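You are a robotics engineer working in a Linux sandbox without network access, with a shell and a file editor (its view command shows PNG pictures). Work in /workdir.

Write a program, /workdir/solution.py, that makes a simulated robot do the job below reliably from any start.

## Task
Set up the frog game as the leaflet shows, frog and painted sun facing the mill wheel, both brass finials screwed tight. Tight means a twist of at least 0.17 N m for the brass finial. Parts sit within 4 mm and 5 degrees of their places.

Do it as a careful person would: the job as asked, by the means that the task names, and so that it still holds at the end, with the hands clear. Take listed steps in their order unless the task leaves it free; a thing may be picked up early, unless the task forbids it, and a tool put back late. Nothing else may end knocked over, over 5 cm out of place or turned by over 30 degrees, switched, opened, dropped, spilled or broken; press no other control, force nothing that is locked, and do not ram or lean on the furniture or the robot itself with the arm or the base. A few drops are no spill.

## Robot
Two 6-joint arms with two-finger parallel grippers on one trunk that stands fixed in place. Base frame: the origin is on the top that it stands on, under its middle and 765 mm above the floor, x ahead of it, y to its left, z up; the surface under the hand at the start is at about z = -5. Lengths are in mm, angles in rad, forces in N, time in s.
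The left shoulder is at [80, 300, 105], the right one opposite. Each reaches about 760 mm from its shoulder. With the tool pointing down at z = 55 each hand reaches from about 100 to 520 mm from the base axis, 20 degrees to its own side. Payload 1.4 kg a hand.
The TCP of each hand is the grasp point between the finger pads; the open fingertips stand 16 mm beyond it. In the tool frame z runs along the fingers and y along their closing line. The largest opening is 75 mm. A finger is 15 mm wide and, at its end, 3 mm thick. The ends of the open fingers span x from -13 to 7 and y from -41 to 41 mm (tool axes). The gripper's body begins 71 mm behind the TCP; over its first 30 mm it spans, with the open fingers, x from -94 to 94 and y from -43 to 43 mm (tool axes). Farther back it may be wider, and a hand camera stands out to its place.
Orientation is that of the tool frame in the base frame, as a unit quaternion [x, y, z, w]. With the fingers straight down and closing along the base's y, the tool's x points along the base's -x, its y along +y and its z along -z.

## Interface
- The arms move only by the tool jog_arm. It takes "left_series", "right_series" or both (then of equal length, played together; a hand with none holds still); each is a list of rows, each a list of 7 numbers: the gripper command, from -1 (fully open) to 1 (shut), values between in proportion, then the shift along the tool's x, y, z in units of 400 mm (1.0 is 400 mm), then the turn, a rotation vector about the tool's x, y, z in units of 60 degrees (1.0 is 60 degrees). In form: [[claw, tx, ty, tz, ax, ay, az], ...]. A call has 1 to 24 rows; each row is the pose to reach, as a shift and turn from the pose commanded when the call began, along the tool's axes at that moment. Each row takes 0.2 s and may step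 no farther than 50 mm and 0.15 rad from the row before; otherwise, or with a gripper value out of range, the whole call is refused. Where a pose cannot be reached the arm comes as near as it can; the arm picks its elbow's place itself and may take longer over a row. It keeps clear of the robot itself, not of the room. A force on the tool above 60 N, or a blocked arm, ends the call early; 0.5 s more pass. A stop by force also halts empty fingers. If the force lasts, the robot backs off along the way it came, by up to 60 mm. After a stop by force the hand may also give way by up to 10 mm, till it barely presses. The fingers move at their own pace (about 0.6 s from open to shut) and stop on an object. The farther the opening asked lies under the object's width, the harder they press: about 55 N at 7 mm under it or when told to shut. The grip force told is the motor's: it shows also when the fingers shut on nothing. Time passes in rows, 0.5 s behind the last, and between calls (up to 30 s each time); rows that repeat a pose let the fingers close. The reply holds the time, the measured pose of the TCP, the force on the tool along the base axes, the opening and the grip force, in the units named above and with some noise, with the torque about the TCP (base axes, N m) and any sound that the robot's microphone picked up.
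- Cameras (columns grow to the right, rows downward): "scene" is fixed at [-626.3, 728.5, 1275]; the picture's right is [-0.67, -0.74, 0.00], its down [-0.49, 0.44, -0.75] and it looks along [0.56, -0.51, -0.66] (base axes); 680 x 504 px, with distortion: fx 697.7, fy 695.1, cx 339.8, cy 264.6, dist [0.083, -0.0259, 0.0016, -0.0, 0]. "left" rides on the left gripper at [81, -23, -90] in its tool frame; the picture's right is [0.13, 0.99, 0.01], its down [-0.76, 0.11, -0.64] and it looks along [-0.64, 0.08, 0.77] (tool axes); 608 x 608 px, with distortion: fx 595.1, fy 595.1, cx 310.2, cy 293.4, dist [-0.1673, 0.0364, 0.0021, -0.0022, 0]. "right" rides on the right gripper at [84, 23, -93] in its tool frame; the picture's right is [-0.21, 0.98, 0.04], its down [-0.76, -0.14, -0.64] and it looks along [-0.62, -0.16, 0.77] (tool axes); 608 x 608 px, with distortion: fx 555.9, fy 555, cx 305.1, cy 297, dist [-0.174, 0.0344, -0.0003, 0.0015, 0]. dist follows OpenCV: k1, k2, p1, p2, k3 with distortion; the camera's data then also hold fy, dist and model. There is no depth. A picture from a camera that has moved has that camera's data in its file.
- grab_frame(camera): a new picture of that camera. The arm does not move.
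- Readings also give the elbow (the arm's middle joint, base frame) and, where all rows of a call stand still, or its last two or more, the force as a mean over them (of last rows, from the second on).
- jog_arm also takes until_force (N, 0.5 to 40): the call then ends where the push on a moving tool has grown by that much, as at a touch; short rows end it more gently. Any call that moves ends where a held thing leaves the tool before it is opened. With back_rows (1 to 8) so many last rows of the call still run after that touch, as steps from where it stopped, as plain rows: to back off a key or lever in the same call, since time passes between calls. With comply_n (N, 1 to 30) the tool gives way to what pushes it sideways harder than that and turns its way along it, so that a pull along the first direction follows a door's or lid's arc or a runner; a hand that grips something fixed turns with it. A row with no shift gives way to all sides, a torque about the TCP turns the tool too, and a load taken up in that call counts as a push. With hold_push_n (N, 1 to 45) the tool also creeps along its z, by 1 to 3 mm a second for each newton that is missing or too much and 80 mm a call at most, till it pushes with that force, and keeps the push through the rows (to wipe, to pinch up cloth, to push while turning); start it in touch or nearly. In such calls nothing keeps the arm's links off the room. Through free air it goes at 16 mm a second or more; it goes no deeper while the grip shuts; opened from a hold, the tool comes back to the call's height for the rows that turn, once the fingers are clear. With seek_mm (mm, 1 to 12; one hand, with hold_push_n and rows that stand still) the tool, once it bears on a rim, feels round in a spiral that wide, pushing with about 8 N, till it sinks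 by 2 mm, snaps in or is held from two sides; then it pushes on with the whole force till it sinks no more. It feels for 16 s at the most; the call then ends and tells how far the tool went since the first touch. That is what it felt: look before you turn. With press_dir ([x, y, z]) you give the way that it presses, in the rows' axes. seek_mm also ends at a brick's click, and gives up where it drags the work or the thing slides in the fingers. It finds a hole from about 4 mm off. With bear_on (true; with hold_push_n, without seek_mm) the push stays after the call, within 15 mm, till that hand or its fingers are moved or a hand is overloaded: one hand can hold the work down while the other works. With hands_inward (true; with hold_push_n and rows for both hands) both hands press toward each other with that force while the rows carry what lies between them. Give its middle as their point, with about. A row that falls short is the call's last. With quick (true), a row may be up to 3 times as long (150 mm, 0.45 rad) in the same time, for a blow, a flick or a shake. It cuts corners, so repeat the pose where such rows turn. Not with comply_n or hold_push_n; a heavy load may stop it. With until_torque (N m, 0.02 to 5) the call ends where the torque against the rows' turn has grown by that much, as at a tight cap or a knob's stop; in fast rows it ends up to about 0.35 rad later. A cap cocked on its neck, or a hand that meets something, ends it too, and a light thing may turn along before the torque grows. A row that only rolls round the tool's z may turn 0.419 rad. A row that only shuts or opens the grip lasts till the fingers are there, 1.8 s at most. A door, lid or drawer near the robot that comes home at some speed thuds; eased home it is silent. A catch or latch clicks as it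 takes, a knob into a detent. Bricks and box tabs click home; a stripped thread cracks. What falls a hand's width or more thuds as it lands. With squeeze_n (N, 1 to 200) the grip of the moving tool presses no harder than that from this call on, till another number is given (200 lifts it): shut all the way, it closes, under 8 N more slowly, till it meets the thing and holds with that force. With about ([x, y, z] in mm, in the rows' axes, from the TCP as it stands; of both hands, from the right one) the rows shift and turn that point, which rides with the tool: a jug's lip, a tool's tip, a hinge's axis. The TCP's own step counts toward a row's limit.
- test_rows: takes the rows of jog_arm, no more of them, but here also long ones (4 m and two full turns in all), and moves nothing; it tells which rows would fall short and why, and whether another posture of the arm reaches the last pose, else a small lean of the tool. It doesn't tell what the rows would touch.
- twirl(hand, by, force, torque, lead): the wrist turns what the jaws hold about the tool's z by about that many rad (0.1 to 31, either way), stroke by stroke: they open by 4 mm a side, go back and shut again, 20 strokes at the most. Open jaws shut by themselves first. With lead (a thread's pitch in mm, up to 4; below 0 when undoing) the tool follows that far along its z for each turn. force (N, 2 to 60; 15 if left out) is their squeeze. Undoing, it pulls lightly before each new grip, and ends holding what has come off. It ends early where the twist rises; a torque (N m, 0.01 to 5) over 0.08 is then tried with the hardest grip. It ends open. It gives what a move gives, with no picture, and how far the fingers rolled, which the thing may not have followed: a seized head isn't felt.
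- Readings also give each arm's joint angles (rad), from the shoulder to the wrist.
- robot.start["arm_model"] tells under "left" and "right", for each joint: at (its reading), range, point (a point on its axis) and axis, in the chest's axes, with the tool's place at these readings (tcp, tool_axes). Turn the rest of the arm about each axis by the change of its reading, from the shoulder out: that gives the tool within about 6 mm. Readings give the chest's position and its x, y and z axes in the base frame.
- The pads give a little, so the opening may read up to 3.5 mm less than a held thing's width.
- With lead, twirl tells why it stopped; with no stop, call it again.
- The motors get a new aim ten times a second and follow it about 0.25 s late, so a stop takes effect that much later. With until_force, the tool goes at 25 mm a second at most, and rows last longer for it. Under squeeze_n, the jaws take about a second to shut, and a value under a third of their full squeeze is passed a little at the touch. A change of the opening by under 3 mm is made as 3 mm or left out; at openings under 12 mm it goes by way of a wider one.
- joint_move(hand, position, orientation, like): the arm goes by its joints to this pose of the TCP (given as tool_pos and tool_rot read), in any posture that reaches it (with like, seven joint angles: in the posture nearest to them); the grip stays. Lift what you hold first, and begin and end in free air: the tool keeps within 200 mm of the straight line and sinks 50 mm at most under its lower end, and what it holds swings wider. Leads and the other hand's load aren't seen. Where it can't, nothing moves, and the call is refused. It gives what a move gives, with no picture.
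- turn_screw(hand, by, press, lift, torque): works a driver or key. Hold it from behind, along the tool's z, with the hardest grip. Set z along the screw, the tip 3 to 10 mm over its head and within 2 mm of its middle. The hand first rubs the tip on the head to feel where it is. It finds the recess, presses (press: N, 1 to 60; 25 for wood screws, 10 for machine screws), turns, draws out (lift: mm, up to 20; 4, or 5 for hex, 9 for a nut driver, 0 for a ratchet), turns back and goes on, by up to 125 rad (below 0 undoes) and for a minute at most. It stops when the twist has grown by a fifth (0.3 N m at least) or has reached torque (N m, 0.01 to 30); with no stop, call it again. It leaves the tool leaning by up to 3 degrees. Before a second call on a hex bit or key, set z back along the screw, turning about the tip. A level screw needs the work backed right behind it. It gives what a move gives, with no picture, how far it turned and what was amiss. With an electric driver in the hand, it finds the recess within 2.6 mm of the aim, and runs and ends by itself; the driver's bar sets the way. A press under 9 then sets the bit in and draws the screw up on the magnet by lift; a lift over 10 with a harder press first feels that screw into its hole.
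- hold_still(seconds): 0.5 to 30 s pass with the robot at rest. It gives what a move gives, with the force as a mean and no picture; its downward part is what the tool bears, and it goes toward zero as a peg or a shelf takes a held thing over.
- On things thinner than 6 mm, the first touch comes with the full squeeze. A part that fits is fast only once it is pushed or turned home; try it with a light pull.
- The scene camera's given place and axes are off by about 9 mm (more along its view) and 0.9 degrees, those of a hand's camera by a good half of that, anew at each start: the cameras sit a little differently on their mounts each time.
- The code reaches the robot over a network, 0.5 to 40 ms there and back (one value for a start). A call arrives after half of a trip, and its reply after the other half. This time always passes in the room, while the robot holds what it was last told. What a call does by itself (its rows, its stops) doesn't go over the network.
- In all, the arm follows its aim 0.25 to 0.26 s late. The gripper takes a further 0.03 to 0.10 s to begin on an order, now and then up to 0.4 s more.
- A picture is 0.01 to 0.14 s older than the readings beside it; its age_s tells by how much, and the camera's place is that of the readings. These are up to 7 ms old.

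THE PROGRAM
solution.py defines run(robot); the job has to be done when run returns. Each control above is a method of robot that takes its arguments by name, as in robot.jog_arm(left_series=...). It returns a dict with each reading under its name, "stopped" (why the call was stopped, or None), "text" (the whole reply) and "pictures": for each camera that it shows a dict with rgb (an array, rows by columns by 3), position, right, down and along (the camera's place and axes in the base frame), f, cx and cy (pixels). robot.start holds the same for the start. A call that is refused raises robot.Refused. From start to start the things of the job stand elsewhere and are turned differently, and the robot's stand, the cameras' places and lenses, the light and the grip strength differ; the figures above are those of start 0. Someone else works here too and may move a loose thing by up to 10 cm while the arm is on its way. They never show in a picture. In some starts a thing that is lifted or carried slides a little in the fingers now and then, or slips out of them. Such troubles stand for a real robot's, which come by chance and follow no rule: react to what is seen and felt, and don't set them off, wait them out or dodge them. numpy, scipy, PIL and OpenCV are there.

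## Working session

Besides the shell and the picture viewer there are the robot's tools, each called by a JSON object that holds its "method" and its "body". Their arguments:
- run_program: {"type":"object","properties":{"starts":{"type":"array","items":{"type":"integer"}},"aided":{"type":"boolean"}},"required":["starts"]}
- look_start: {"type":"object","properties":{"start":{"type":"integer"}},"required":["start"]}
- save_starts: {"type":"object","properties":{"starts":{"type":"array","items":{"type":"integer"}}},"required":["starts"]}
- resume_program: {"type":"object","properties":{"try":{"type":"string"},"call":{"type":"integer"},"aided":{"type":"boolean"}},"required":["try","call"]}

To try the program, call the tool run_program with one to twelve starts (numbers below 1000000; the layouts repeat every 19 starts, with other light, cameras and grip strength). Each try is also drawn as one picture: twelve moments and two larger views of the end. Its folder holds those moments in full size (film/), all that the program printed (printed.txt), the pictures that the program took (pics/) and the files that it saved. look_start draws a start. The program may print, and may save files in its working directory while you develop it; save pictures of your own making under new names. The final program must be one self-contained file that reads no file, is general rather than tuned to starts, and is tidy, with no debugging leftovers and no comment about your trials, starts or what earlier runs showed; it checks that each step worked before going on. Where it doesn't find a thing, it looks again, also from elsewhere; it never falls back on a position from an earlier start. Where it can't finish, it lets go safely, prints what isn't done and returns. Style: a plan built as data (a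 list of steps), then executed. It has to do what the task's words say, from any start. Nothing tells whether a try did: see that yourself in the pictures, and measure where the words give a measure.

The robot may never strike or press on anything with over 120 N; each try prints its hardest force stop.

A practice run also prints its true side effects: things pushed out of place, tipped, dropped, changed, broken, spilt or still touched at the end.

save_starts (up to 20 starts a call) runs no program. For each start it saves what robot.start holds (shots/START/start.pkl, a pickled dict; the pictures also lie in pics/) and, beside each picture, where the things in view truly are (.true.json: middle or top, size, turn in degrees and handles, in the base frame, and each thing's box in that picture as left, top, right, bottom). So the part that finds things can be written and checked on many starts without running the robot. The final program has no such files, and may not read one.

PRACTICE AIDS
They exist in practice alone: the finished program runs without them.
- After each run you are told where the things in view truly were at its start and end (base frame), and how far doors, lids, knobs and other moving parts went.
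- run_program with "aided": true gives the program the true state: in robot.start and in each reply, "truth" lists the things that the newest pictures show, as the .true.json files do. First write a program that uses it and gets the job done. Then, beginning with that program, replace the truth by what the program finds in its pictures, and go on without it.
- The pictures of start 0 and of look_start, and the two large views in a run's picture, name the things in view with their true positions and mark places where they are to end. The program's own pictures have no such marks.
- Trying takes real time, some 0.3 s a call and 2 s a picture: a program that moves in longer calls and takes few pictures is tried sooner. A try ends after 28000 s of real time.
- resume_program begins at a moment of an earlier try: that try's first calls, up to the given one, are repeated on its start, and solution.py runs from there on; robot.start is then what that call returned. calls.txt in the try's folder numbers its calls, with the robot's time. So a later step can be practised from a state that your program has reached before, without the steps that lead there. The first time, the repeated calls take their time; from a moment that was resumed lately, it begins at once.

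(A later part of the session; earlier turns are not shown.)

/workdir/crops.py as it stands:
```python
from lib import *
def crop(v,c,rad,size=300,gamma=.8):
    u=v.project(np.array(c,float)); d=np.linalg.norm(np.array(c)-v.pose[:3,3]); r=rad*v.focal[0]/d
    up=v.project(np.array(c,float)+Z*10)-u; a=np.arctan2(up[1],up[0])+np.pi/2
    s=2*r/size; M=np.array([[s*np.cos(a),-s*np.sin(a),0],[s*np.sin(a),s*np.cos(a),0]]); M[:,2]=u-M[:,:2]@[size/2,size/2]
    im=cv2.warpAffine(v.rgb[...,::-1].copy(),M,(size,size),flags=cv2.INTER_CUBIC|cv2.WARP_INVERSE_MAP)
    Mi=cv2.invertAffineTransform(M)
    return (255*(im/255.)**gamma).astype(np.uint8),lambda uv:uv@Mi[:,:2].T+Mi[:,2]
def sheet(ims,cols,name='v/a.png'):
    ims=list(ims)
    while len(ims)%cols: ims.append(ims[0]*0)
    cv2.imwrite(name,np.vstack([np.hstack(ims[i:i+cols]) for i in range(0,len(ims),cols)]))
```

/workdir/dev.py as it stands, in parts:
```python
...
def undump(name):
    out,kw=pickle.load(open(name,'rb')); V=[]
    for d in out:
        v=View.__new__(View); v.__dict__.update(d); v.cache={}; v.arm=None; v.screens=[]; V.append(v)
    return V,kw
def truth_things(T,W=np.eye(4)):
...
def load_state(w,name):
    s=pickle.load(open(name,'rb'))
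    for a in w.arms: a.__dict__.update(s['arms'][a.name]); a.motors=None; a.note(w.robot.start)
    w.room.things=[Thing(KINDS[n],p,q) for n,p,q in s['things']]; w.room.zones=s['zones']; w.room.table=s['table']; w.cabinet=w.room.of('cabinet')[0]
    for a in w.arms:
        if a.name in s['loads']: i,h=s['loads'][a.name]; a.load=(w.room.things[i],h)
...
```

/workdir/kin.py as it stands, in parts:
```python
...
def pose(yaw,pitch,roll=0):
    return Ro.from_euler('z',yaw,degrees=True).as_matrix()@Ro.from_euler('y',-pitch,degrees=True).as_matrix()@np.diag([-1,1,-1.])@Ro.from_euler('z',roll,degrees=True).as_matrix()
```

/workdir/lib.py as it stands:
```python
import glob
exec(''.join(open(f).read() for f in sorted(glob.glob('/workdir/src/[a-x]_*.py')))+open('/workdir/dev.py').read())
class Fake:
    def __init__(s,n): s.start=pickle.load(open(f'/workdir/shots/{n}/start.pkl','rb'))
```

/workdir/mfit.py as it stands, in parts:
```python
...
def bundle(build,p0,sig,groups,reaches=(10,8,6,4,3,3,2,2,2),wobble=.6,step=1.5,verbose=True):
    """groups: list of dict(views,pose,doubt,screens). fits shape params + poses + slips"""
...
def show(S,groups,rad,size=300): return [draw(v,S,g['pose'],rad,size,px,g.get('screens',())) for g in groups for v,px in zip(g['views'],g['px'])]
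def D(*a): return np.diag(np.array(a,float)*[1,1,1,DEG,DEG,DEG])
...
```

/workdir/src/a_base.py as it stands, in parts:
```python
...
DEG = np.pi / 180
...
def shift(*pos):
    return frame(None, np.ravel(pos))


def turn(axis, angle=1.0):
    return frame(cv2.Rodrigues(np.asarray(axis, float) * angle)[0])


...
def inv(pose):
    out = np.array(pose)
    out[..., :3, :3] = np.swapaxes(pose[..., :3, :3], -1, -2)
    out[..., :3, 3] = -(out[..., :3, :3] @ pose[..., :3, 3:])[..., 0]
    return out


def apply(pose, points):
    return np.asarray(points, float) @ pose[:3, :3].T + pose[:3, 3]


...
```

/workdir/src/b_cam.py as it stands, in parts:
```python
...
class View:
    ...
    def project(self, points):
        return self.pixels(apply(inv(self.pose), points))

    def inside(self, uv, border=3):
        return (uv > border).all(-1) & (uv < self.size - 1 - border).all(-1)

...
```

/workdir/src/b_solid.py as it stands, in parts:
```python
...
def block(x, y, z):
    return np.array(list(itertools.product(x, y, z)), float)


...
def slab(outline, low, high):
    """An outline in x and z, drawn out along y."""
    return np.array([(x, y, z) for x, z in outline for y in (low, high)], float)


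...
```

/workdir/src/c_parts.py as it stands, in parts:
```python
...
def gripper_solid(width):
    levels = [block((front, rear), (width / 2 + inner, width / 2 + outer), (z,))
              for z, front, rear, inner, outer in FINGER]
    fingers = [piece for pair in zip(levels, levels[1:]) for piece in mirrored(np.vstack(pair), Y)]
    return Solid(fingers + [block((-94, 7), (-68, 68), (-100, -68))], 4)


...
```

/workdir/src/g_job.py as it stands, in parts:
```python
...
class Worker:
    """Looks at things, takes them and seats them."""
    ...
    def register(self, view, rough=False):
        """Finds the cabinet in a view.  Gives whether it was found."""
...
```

```bash
cd /workdir; mkdir -p sv; for s in 3 4; do cp runs/030_start$s/survey.pkl sv/$s.pkl; cp runs/030_start$s/s0.pkl sv/s$s.pkl; cp runs/030_start$s/truths.pkl sv/t$s.pkl; done; for s in 0 1 2 6 8 9 12 14; do cp runs/031_start$s/survey.pkl sv/$s.pkl; cp runs/031_start$s/s0.pkl sv/s$s.pkl; cp runs/031_start$s/truths.pkl sv/t$s.pkl; done; cat >> lib.py <<'E'
def survey_of(s):
    w=Worker(Fake(s)); load_state(w,f'/workdir/sv/s{s}.pkl'); V,_=undump(f'/workdir/sv/{s}.pkl'); R=w.right
    for v in V: v.arm=R; v.screens=[(gripper_solid(round(v.width)),v.pose@inv(R.mount),1.0)]
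    T={}
    for n,L in pickle.load(open(f'/workdir/sv/t{s}.pkl','rb')):
        for t in L:
            k='rack' if t['name']=='fence board' else t['name'].split()[-1]
            if all(np.linalg.norm(np.subtract(x['centre'],t['centre']))>6 for x in T.setdefault(k,[])): T[k].append(t)
    c=T['cabinet'][0]; W=w.cabinet.pose@inv(shift(*c['centre'][:2],c['foot_top_z'][1])@turn(Z,(c['yaw']+90)*DEG))
    return w,V,T,W
def upright(v,size):
    up=(inv(v.pose)[:3,:3]@Z)[:2]; k=int(round(np.arctan2(up[0],-up[1])/(np.pi/2)))%4
    return cv2.resize(np.rot90(v.rgb[...,::-1],k).copy(),(size,size),interpolation=cv2.INTER_AREA)
E
python3 - <<'E'
from crops import *
w,V,T,W=survey_of(3)
sheet([upright(v,250) for v in V],6)
print(T['leaflet'],T['rack'],T['board'],W[:3,3])
for s in (3,8):
  w,V,T,W=survey_of(s)
  for v in V: 
    if v.inside(v.project(w.cabinet.pose[:3,3]),-100): w.register(v)
E
```

```text
[{'name': 'frog game leaflet', 'centre': [604.0, -557.0, 129.0], 'yaw': -96.0, 'tilt': 0, 'foot_top_z': [-4.0, 261.0]}] [{'name': 'fence board', 'centre': [336.0, -20.0, 16.0], 'yaw': -86.0, 'tilt': 0, 'foot_top_z': [-4.0, 35.0]}] [{'name': 'frog board', 'centre': [287.0, -606.0, 13.0], 'yaw': -96.0, 'tilt': 0, 'foot_top_z': [-4.0, 29.0]}] [6.68 2.02 0.51]
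   register right 239 242 [-0.16 -1.80 0.24]
   register right 66 70 [-0.68 3.55 -1.73]
   register right 282 302 [-0.42 -1.21 -0.24]
   register right 575 606 [-1.59 3.21 -2.61]
   register right 0 0 [0.00 -0.00 0.00]
   register right 273 282 [-0.07 1.00 -0.08]
   register right 164 177 [-0.15 -0.25 -0.38]
   register right 662 669 [-0.39 -0.35 -1.31]
   register right 63 71 [-0.46 -3.79 -1.20]
   register right 205 215 [-1.02 2.73 -1.94]
   register right 363 399 [-1.80 2.06 -6.25]
   register right 467 468 [0.41 2.27 1.45]
   register right 417 420 [0.63 0.57 0.02]
   register right 352 361 [3.03 1.80 0.21]
   register right 474 484 [-1.17 -1.56 -0.41]
   register right 38 46 [4.18 2.79 0.95]
   register right 543 568 [-3.36 2.37 0.15]
   register right 190 191 [-0.75 -2.53 -0.53]
   register right 312 334 [1.29 0.09 0.12]
   register right 210 217 [0.79 -3.08 -0.54]
   register right 40 49 [5.44 2.07 1.39]
   register right 428 457 [2.27 -1.43 0.05]
   register right 214 250 [-1.57 2.26 -2.48]
   register right 312 312 [-0.81 1.62 -3.52]
   register right 56 56 [4.33 2.37 1.04]
   register right 205 218 [-1.65 -3.00 -1.72]
   register right 233 236 [1.92 -2.24 0.40]
   register right 526 540 [2.62 1.09 -0.20]
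```

View /workdir/v/a.png

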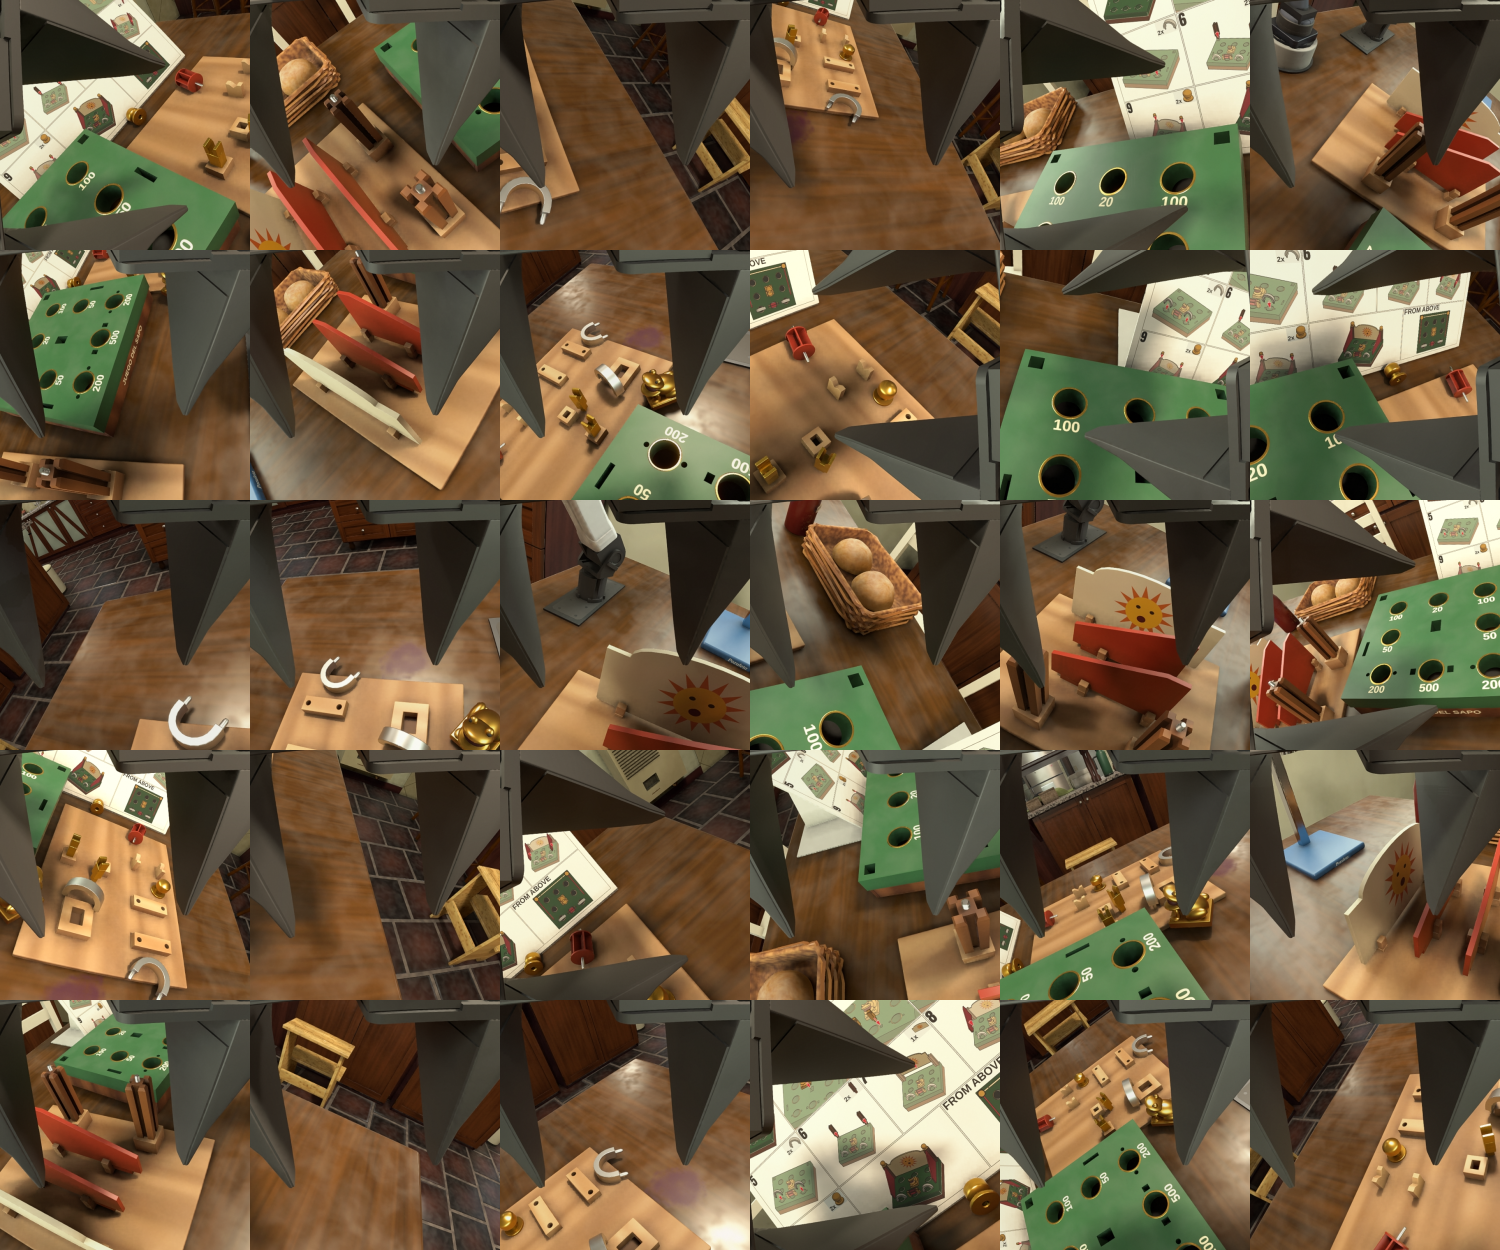

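```bash
cd /workdir; grep -h -A12 '"fence board"\|leaflet"' shots/*/pics/*.true.json | tr -d ' \n' | grep -o '"name":"[a-z]*","centre":\[[^]]*\],"size":\[[^]]*\]' | sort | awk -F'"size"' '{split($1,a,"\""); print a[4],$2}' | sort | uniq -c; python3 - <<'E'
from crops import *
ims=[]
for s,idx in ((3,(7,16,24,5)),):
    w,V,T,W=survey_of(s); c=apply(W,T['rack'][0]['centre'])
    ims+=[crop(V[i],c+[0,0,25],150,500)[0] for i in idx]
    ims+=[upright(V[21],500),upright(V[23],500)]
sheet(ims,3)
E
```

```text
     12 archedbridge :[58.0,16.0,49.0]
     12 brassfinial :[30.0,30.0,32.0]
      6 brassfrog :[46.0,62.0,67.0]
      6 fenceboard :[250.0,330.0,39.0]
      6 froggamecabinet :[284.0,254.0,62.0]
     12 groovedpost :[26.0,26.0,137.0]
     12 millfork :[12.0,16.0,50.0]
      6 millwheel :[70.0,32.0,32.0]
     12 sidefence :[6.0,162.0,107.0]
      6 sunpanel :[235.0,6.0,125.0]
      6 unsealedsaucebottle :[60.0,60.0,214.0]
```

View /workdir/v/a.png

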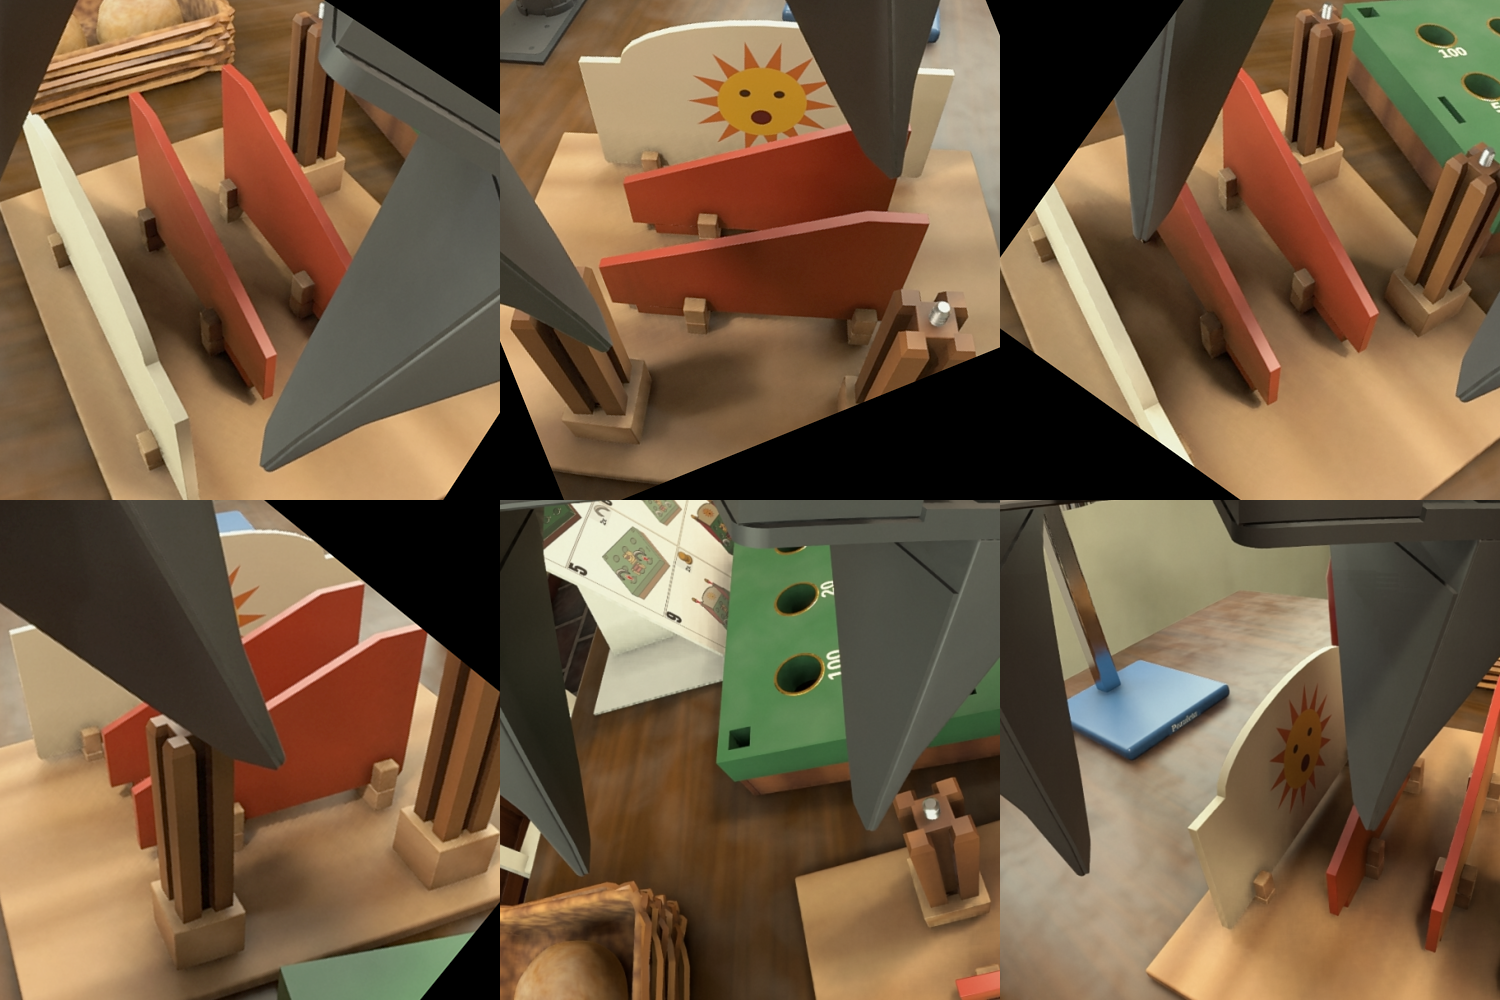

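```bash
cd /workdir; cat > t14.py <<'E'
from mfit import *
G={k:[] for k in('leaflet','rack','board')}
for s in (3,4,9):
    w,V,T,W=survey_of(s); cab=w.cabinet; scr=[(cab.kind.solid,cab.pose,1.)]; th=truth_things(T,W)
    for k in G:
        t=T[k][0]; P=W@shift(*t['centre'][:2],t['foot_top_z'][0])@turn(Z,(t['yaw']+90)*DEG); P[2,3]=w.room.table
        vs=[v for v in V if v.inside(v.project(P[:3,3]),-120)]
        G[k].append(dict(views=vs,pose=P,doubt=D(1.5,1.5,.3,.05,.05,.5),screens=scr+([(x.kind.solid,x.pose,2.) for x in th if x.kind.name in('panel','fence','post')] if k=='rack' else [])))
def leaf(p): return [slab([(p.x0,p.z0),(p.x0+4,p.z0-1.4),(p.x1,p.z1),(p.x1+4,p.z1-1.4)],-p.w,p.w)]
p,S=bundle(leaf,dict(x0=-68,z0=4,x1=28,z1=265,w=195),{'*':15,'z0':1,'z1':1},G['leaflet'],(40,30,20,14,10,6,4,3),1.5,12)
ims=show(S,G['leaflet'][:1],260,375)[:4]
def rack(p): return [block((-p.a,p.a),(-p.b,p.b),(0,p.t))]+[block((x-p.s,x+p.s),(p.y-p.s,p.y+p.s),(p.t,p.h)) for x in(-p.x,p.x)]
p,S=bundle(rack,dict(a=165,b=125,t=8,s=16,x=70,y=-90,h=39),{'*':2},G['rack'],(10,8,6,4,3,2,2),1.5,5)
ims+=show(S,G['rack'][:1],200,375)[:4]
def board(p):
    H=[(p.fx,p.fy,p.fa,p.fb,p.fh),(p.bx1,p.by,p.ba,p.bb,p.bh),(p.bx2,p.by,p.ba,p.bb,p.bh),(p.kx,p.ky1,p.ka,p.kb,p.kh),(p.kx,p.ky2,p.ka,p.kb,p.kh),(p.wx,p.wy1,p.wa,p.wb,p.wh),(p.wx,p.wy2,p.wa,p.wb,p.wh)]
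    return [block((-p.a,p.a),(-p.b,p.b),(0,p.t))]+[block((x-a,x+a),(y-b,y+b),(p.t,p.t+h)) for x,y,a,b,h in H]
p,S=bundle(board,dict(a=165,b=125,t=8,fx=-100,fy=60,fa=26,fb=22,fh=16,bx1=-110,bx2=-40,by=-60,ba=11,bb=32,bh=13.5,kx=10,ky1=90,ky2=30,ka=12,kb=12,kh=15.5,wx=50,wy1=-33,wy2=-87,wa=12,wb=4,wh=24.5),{'*':2},G['board'],(10,8,6,4,3,2,2),1.5,4)
ims+=show(S,G['board'][:1],170,375)[2:6]
sheet(ims,4)
E
python3 t14.py
```

```text
score 0.70 x0=-89.36(0.92), z0=1.37(0.33), x1=58.86(1.01), z1=264.60(0.57), w=209.75(0.14)
score 0.76 a=167.59(0.07), b=126.95(0.07), t=0.30(0.09), s=17.83(0.03), x=70.82(0.05), y=-91.98(0.08), h=35.93(0.14)
score 0.78 a=165.73(0.06), b=125.79(0.05), t=6.49(0.07), fx=-100.54(0.06), fy=60.82(0.06), fa=26.00(0.04), fb=22.05(0.04), fh=15.71(0.07), bx1=-110.58(0.06), bx2=-40.35(0.05), by=-60.05(0.05), ba=10.96(0.02), bb=32.26(0.04), bh=13.73(0.06), kx=9.76(0.05), ky1=90.80(0.07), ky2=30.48(0.06), ka=11.91(0.03), kb=11.95(0.03), kh=15.76(0.07), wx=50.15(0.05), wy1=-33.04(0.06), wy2=-87.37(0.06), wa=12.01(0.03), wb=3.98(0.04), wh=24.85(0.07)
```

View /workdir/v/a.png

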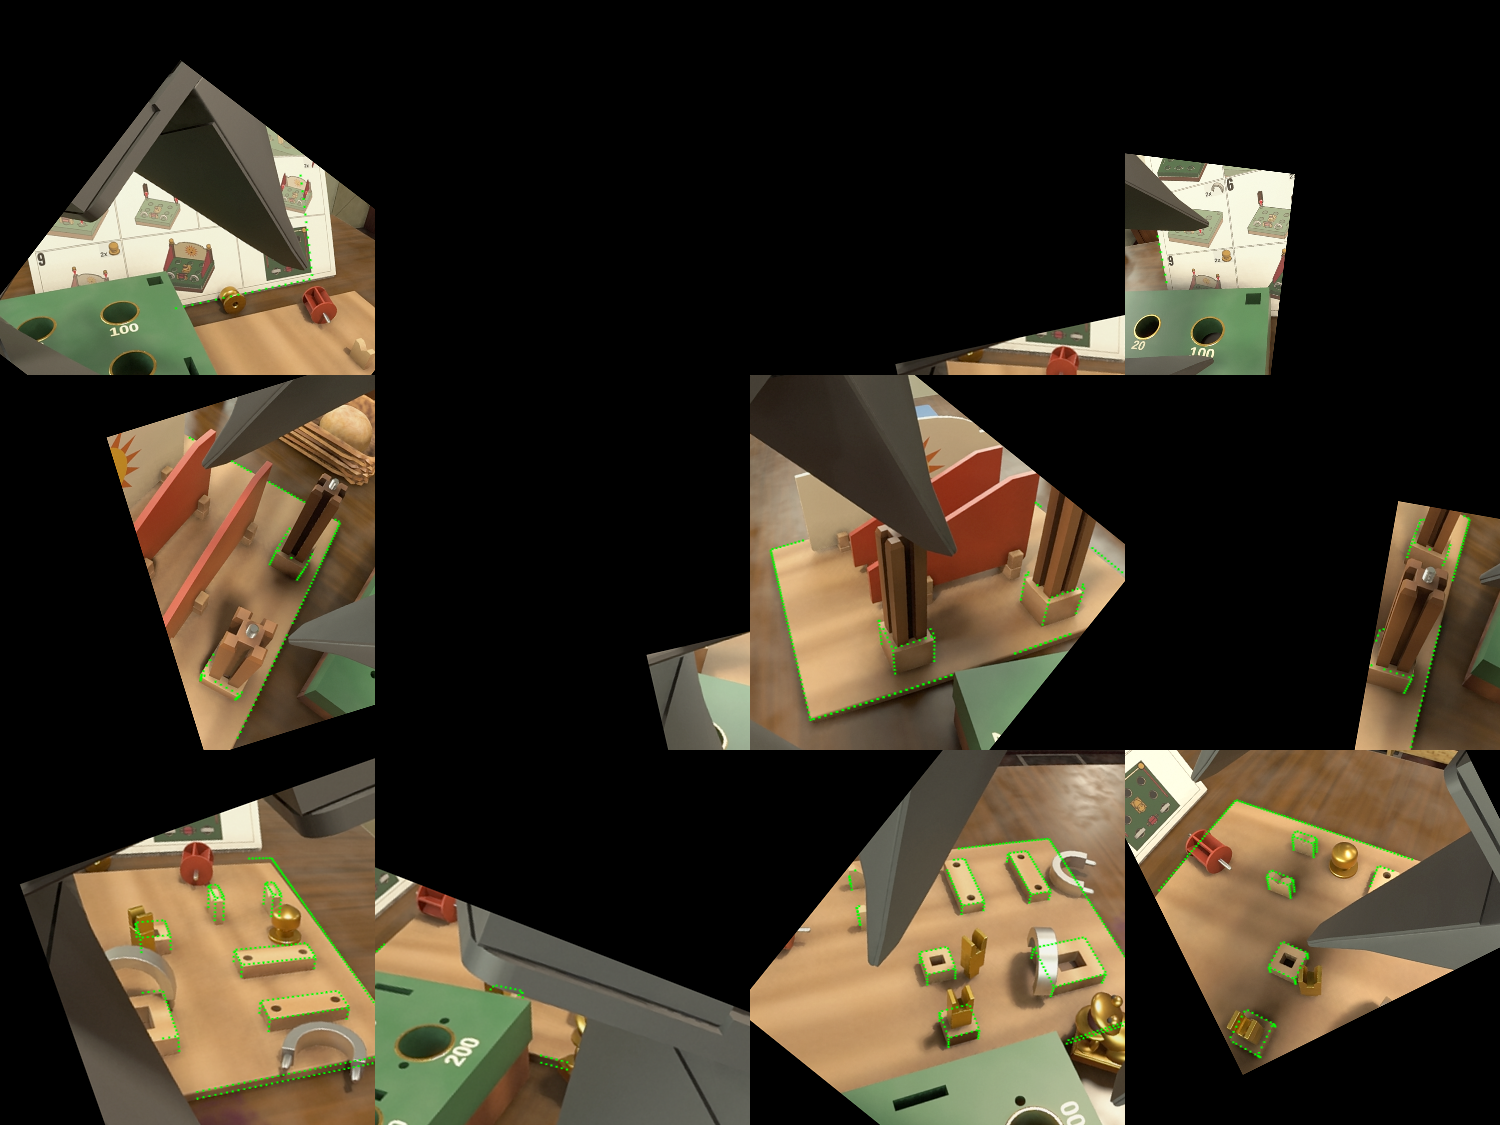

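```bash
cd /workdir; python3 - <<'E'
s=open('t14.py').read()
s=s.replace("dict(x0=-68,z0=4,x1=28,z1=265,w=195)","dict(x0=-89,z0=2,x1=59,z1=265,w=232)").replace("(40,30,20,14,10,6,4,3)","(30,20,14,10,6,4,3)")
s=s.replace("ims=show(S,G['leaflet'][:1],260,375)[:4]","ims=sorted(show(S,G['leaflet'],280,375),key=lambda i:-(i>0).mean())[:8]")
s=s.replace("s=16,x=70,y=-90,h=39),{'*':2}","s=17,x=70,y=-90,h=39),{'*':2,'t':.01,'a':.01,'b':.01}").replace("D(1.5,1.5,.3,.05,.05,.5)","D(1.5,1.5,2,.2,.2,.5)")
s=s[:s.index("ims+=show(S,G['rack']")]+"print([g['doubt']@g['free'] for g in G['rack']]);sheet(ims,4)\n"
open('t15.py','w').write(s)
E
python3 t15.py
```

```text
score 0.70 x0=-88.53(0.94), z0=-0.55(0.68), x1=65.24(1.20), z1=266.52(0.74), w=218.14(0.20)
score 0.83 a=165.00(0.01), b=125.00(0.01), t=7.99(0.01), s=17.89(0.02), x=70.20(0.04), y=-90.28(0.05), h=36.92(0.09)
[array([ 0.97,  3.05,  3.01,  0.02,  0.01, -0.01]), array([-0.4 ,  1.93,  0.95,  0.01,  0.  ,  0.01]), array([ 1.98,  2.  , -0.39, -0.  ,  0.  ,  0.  ])]
```

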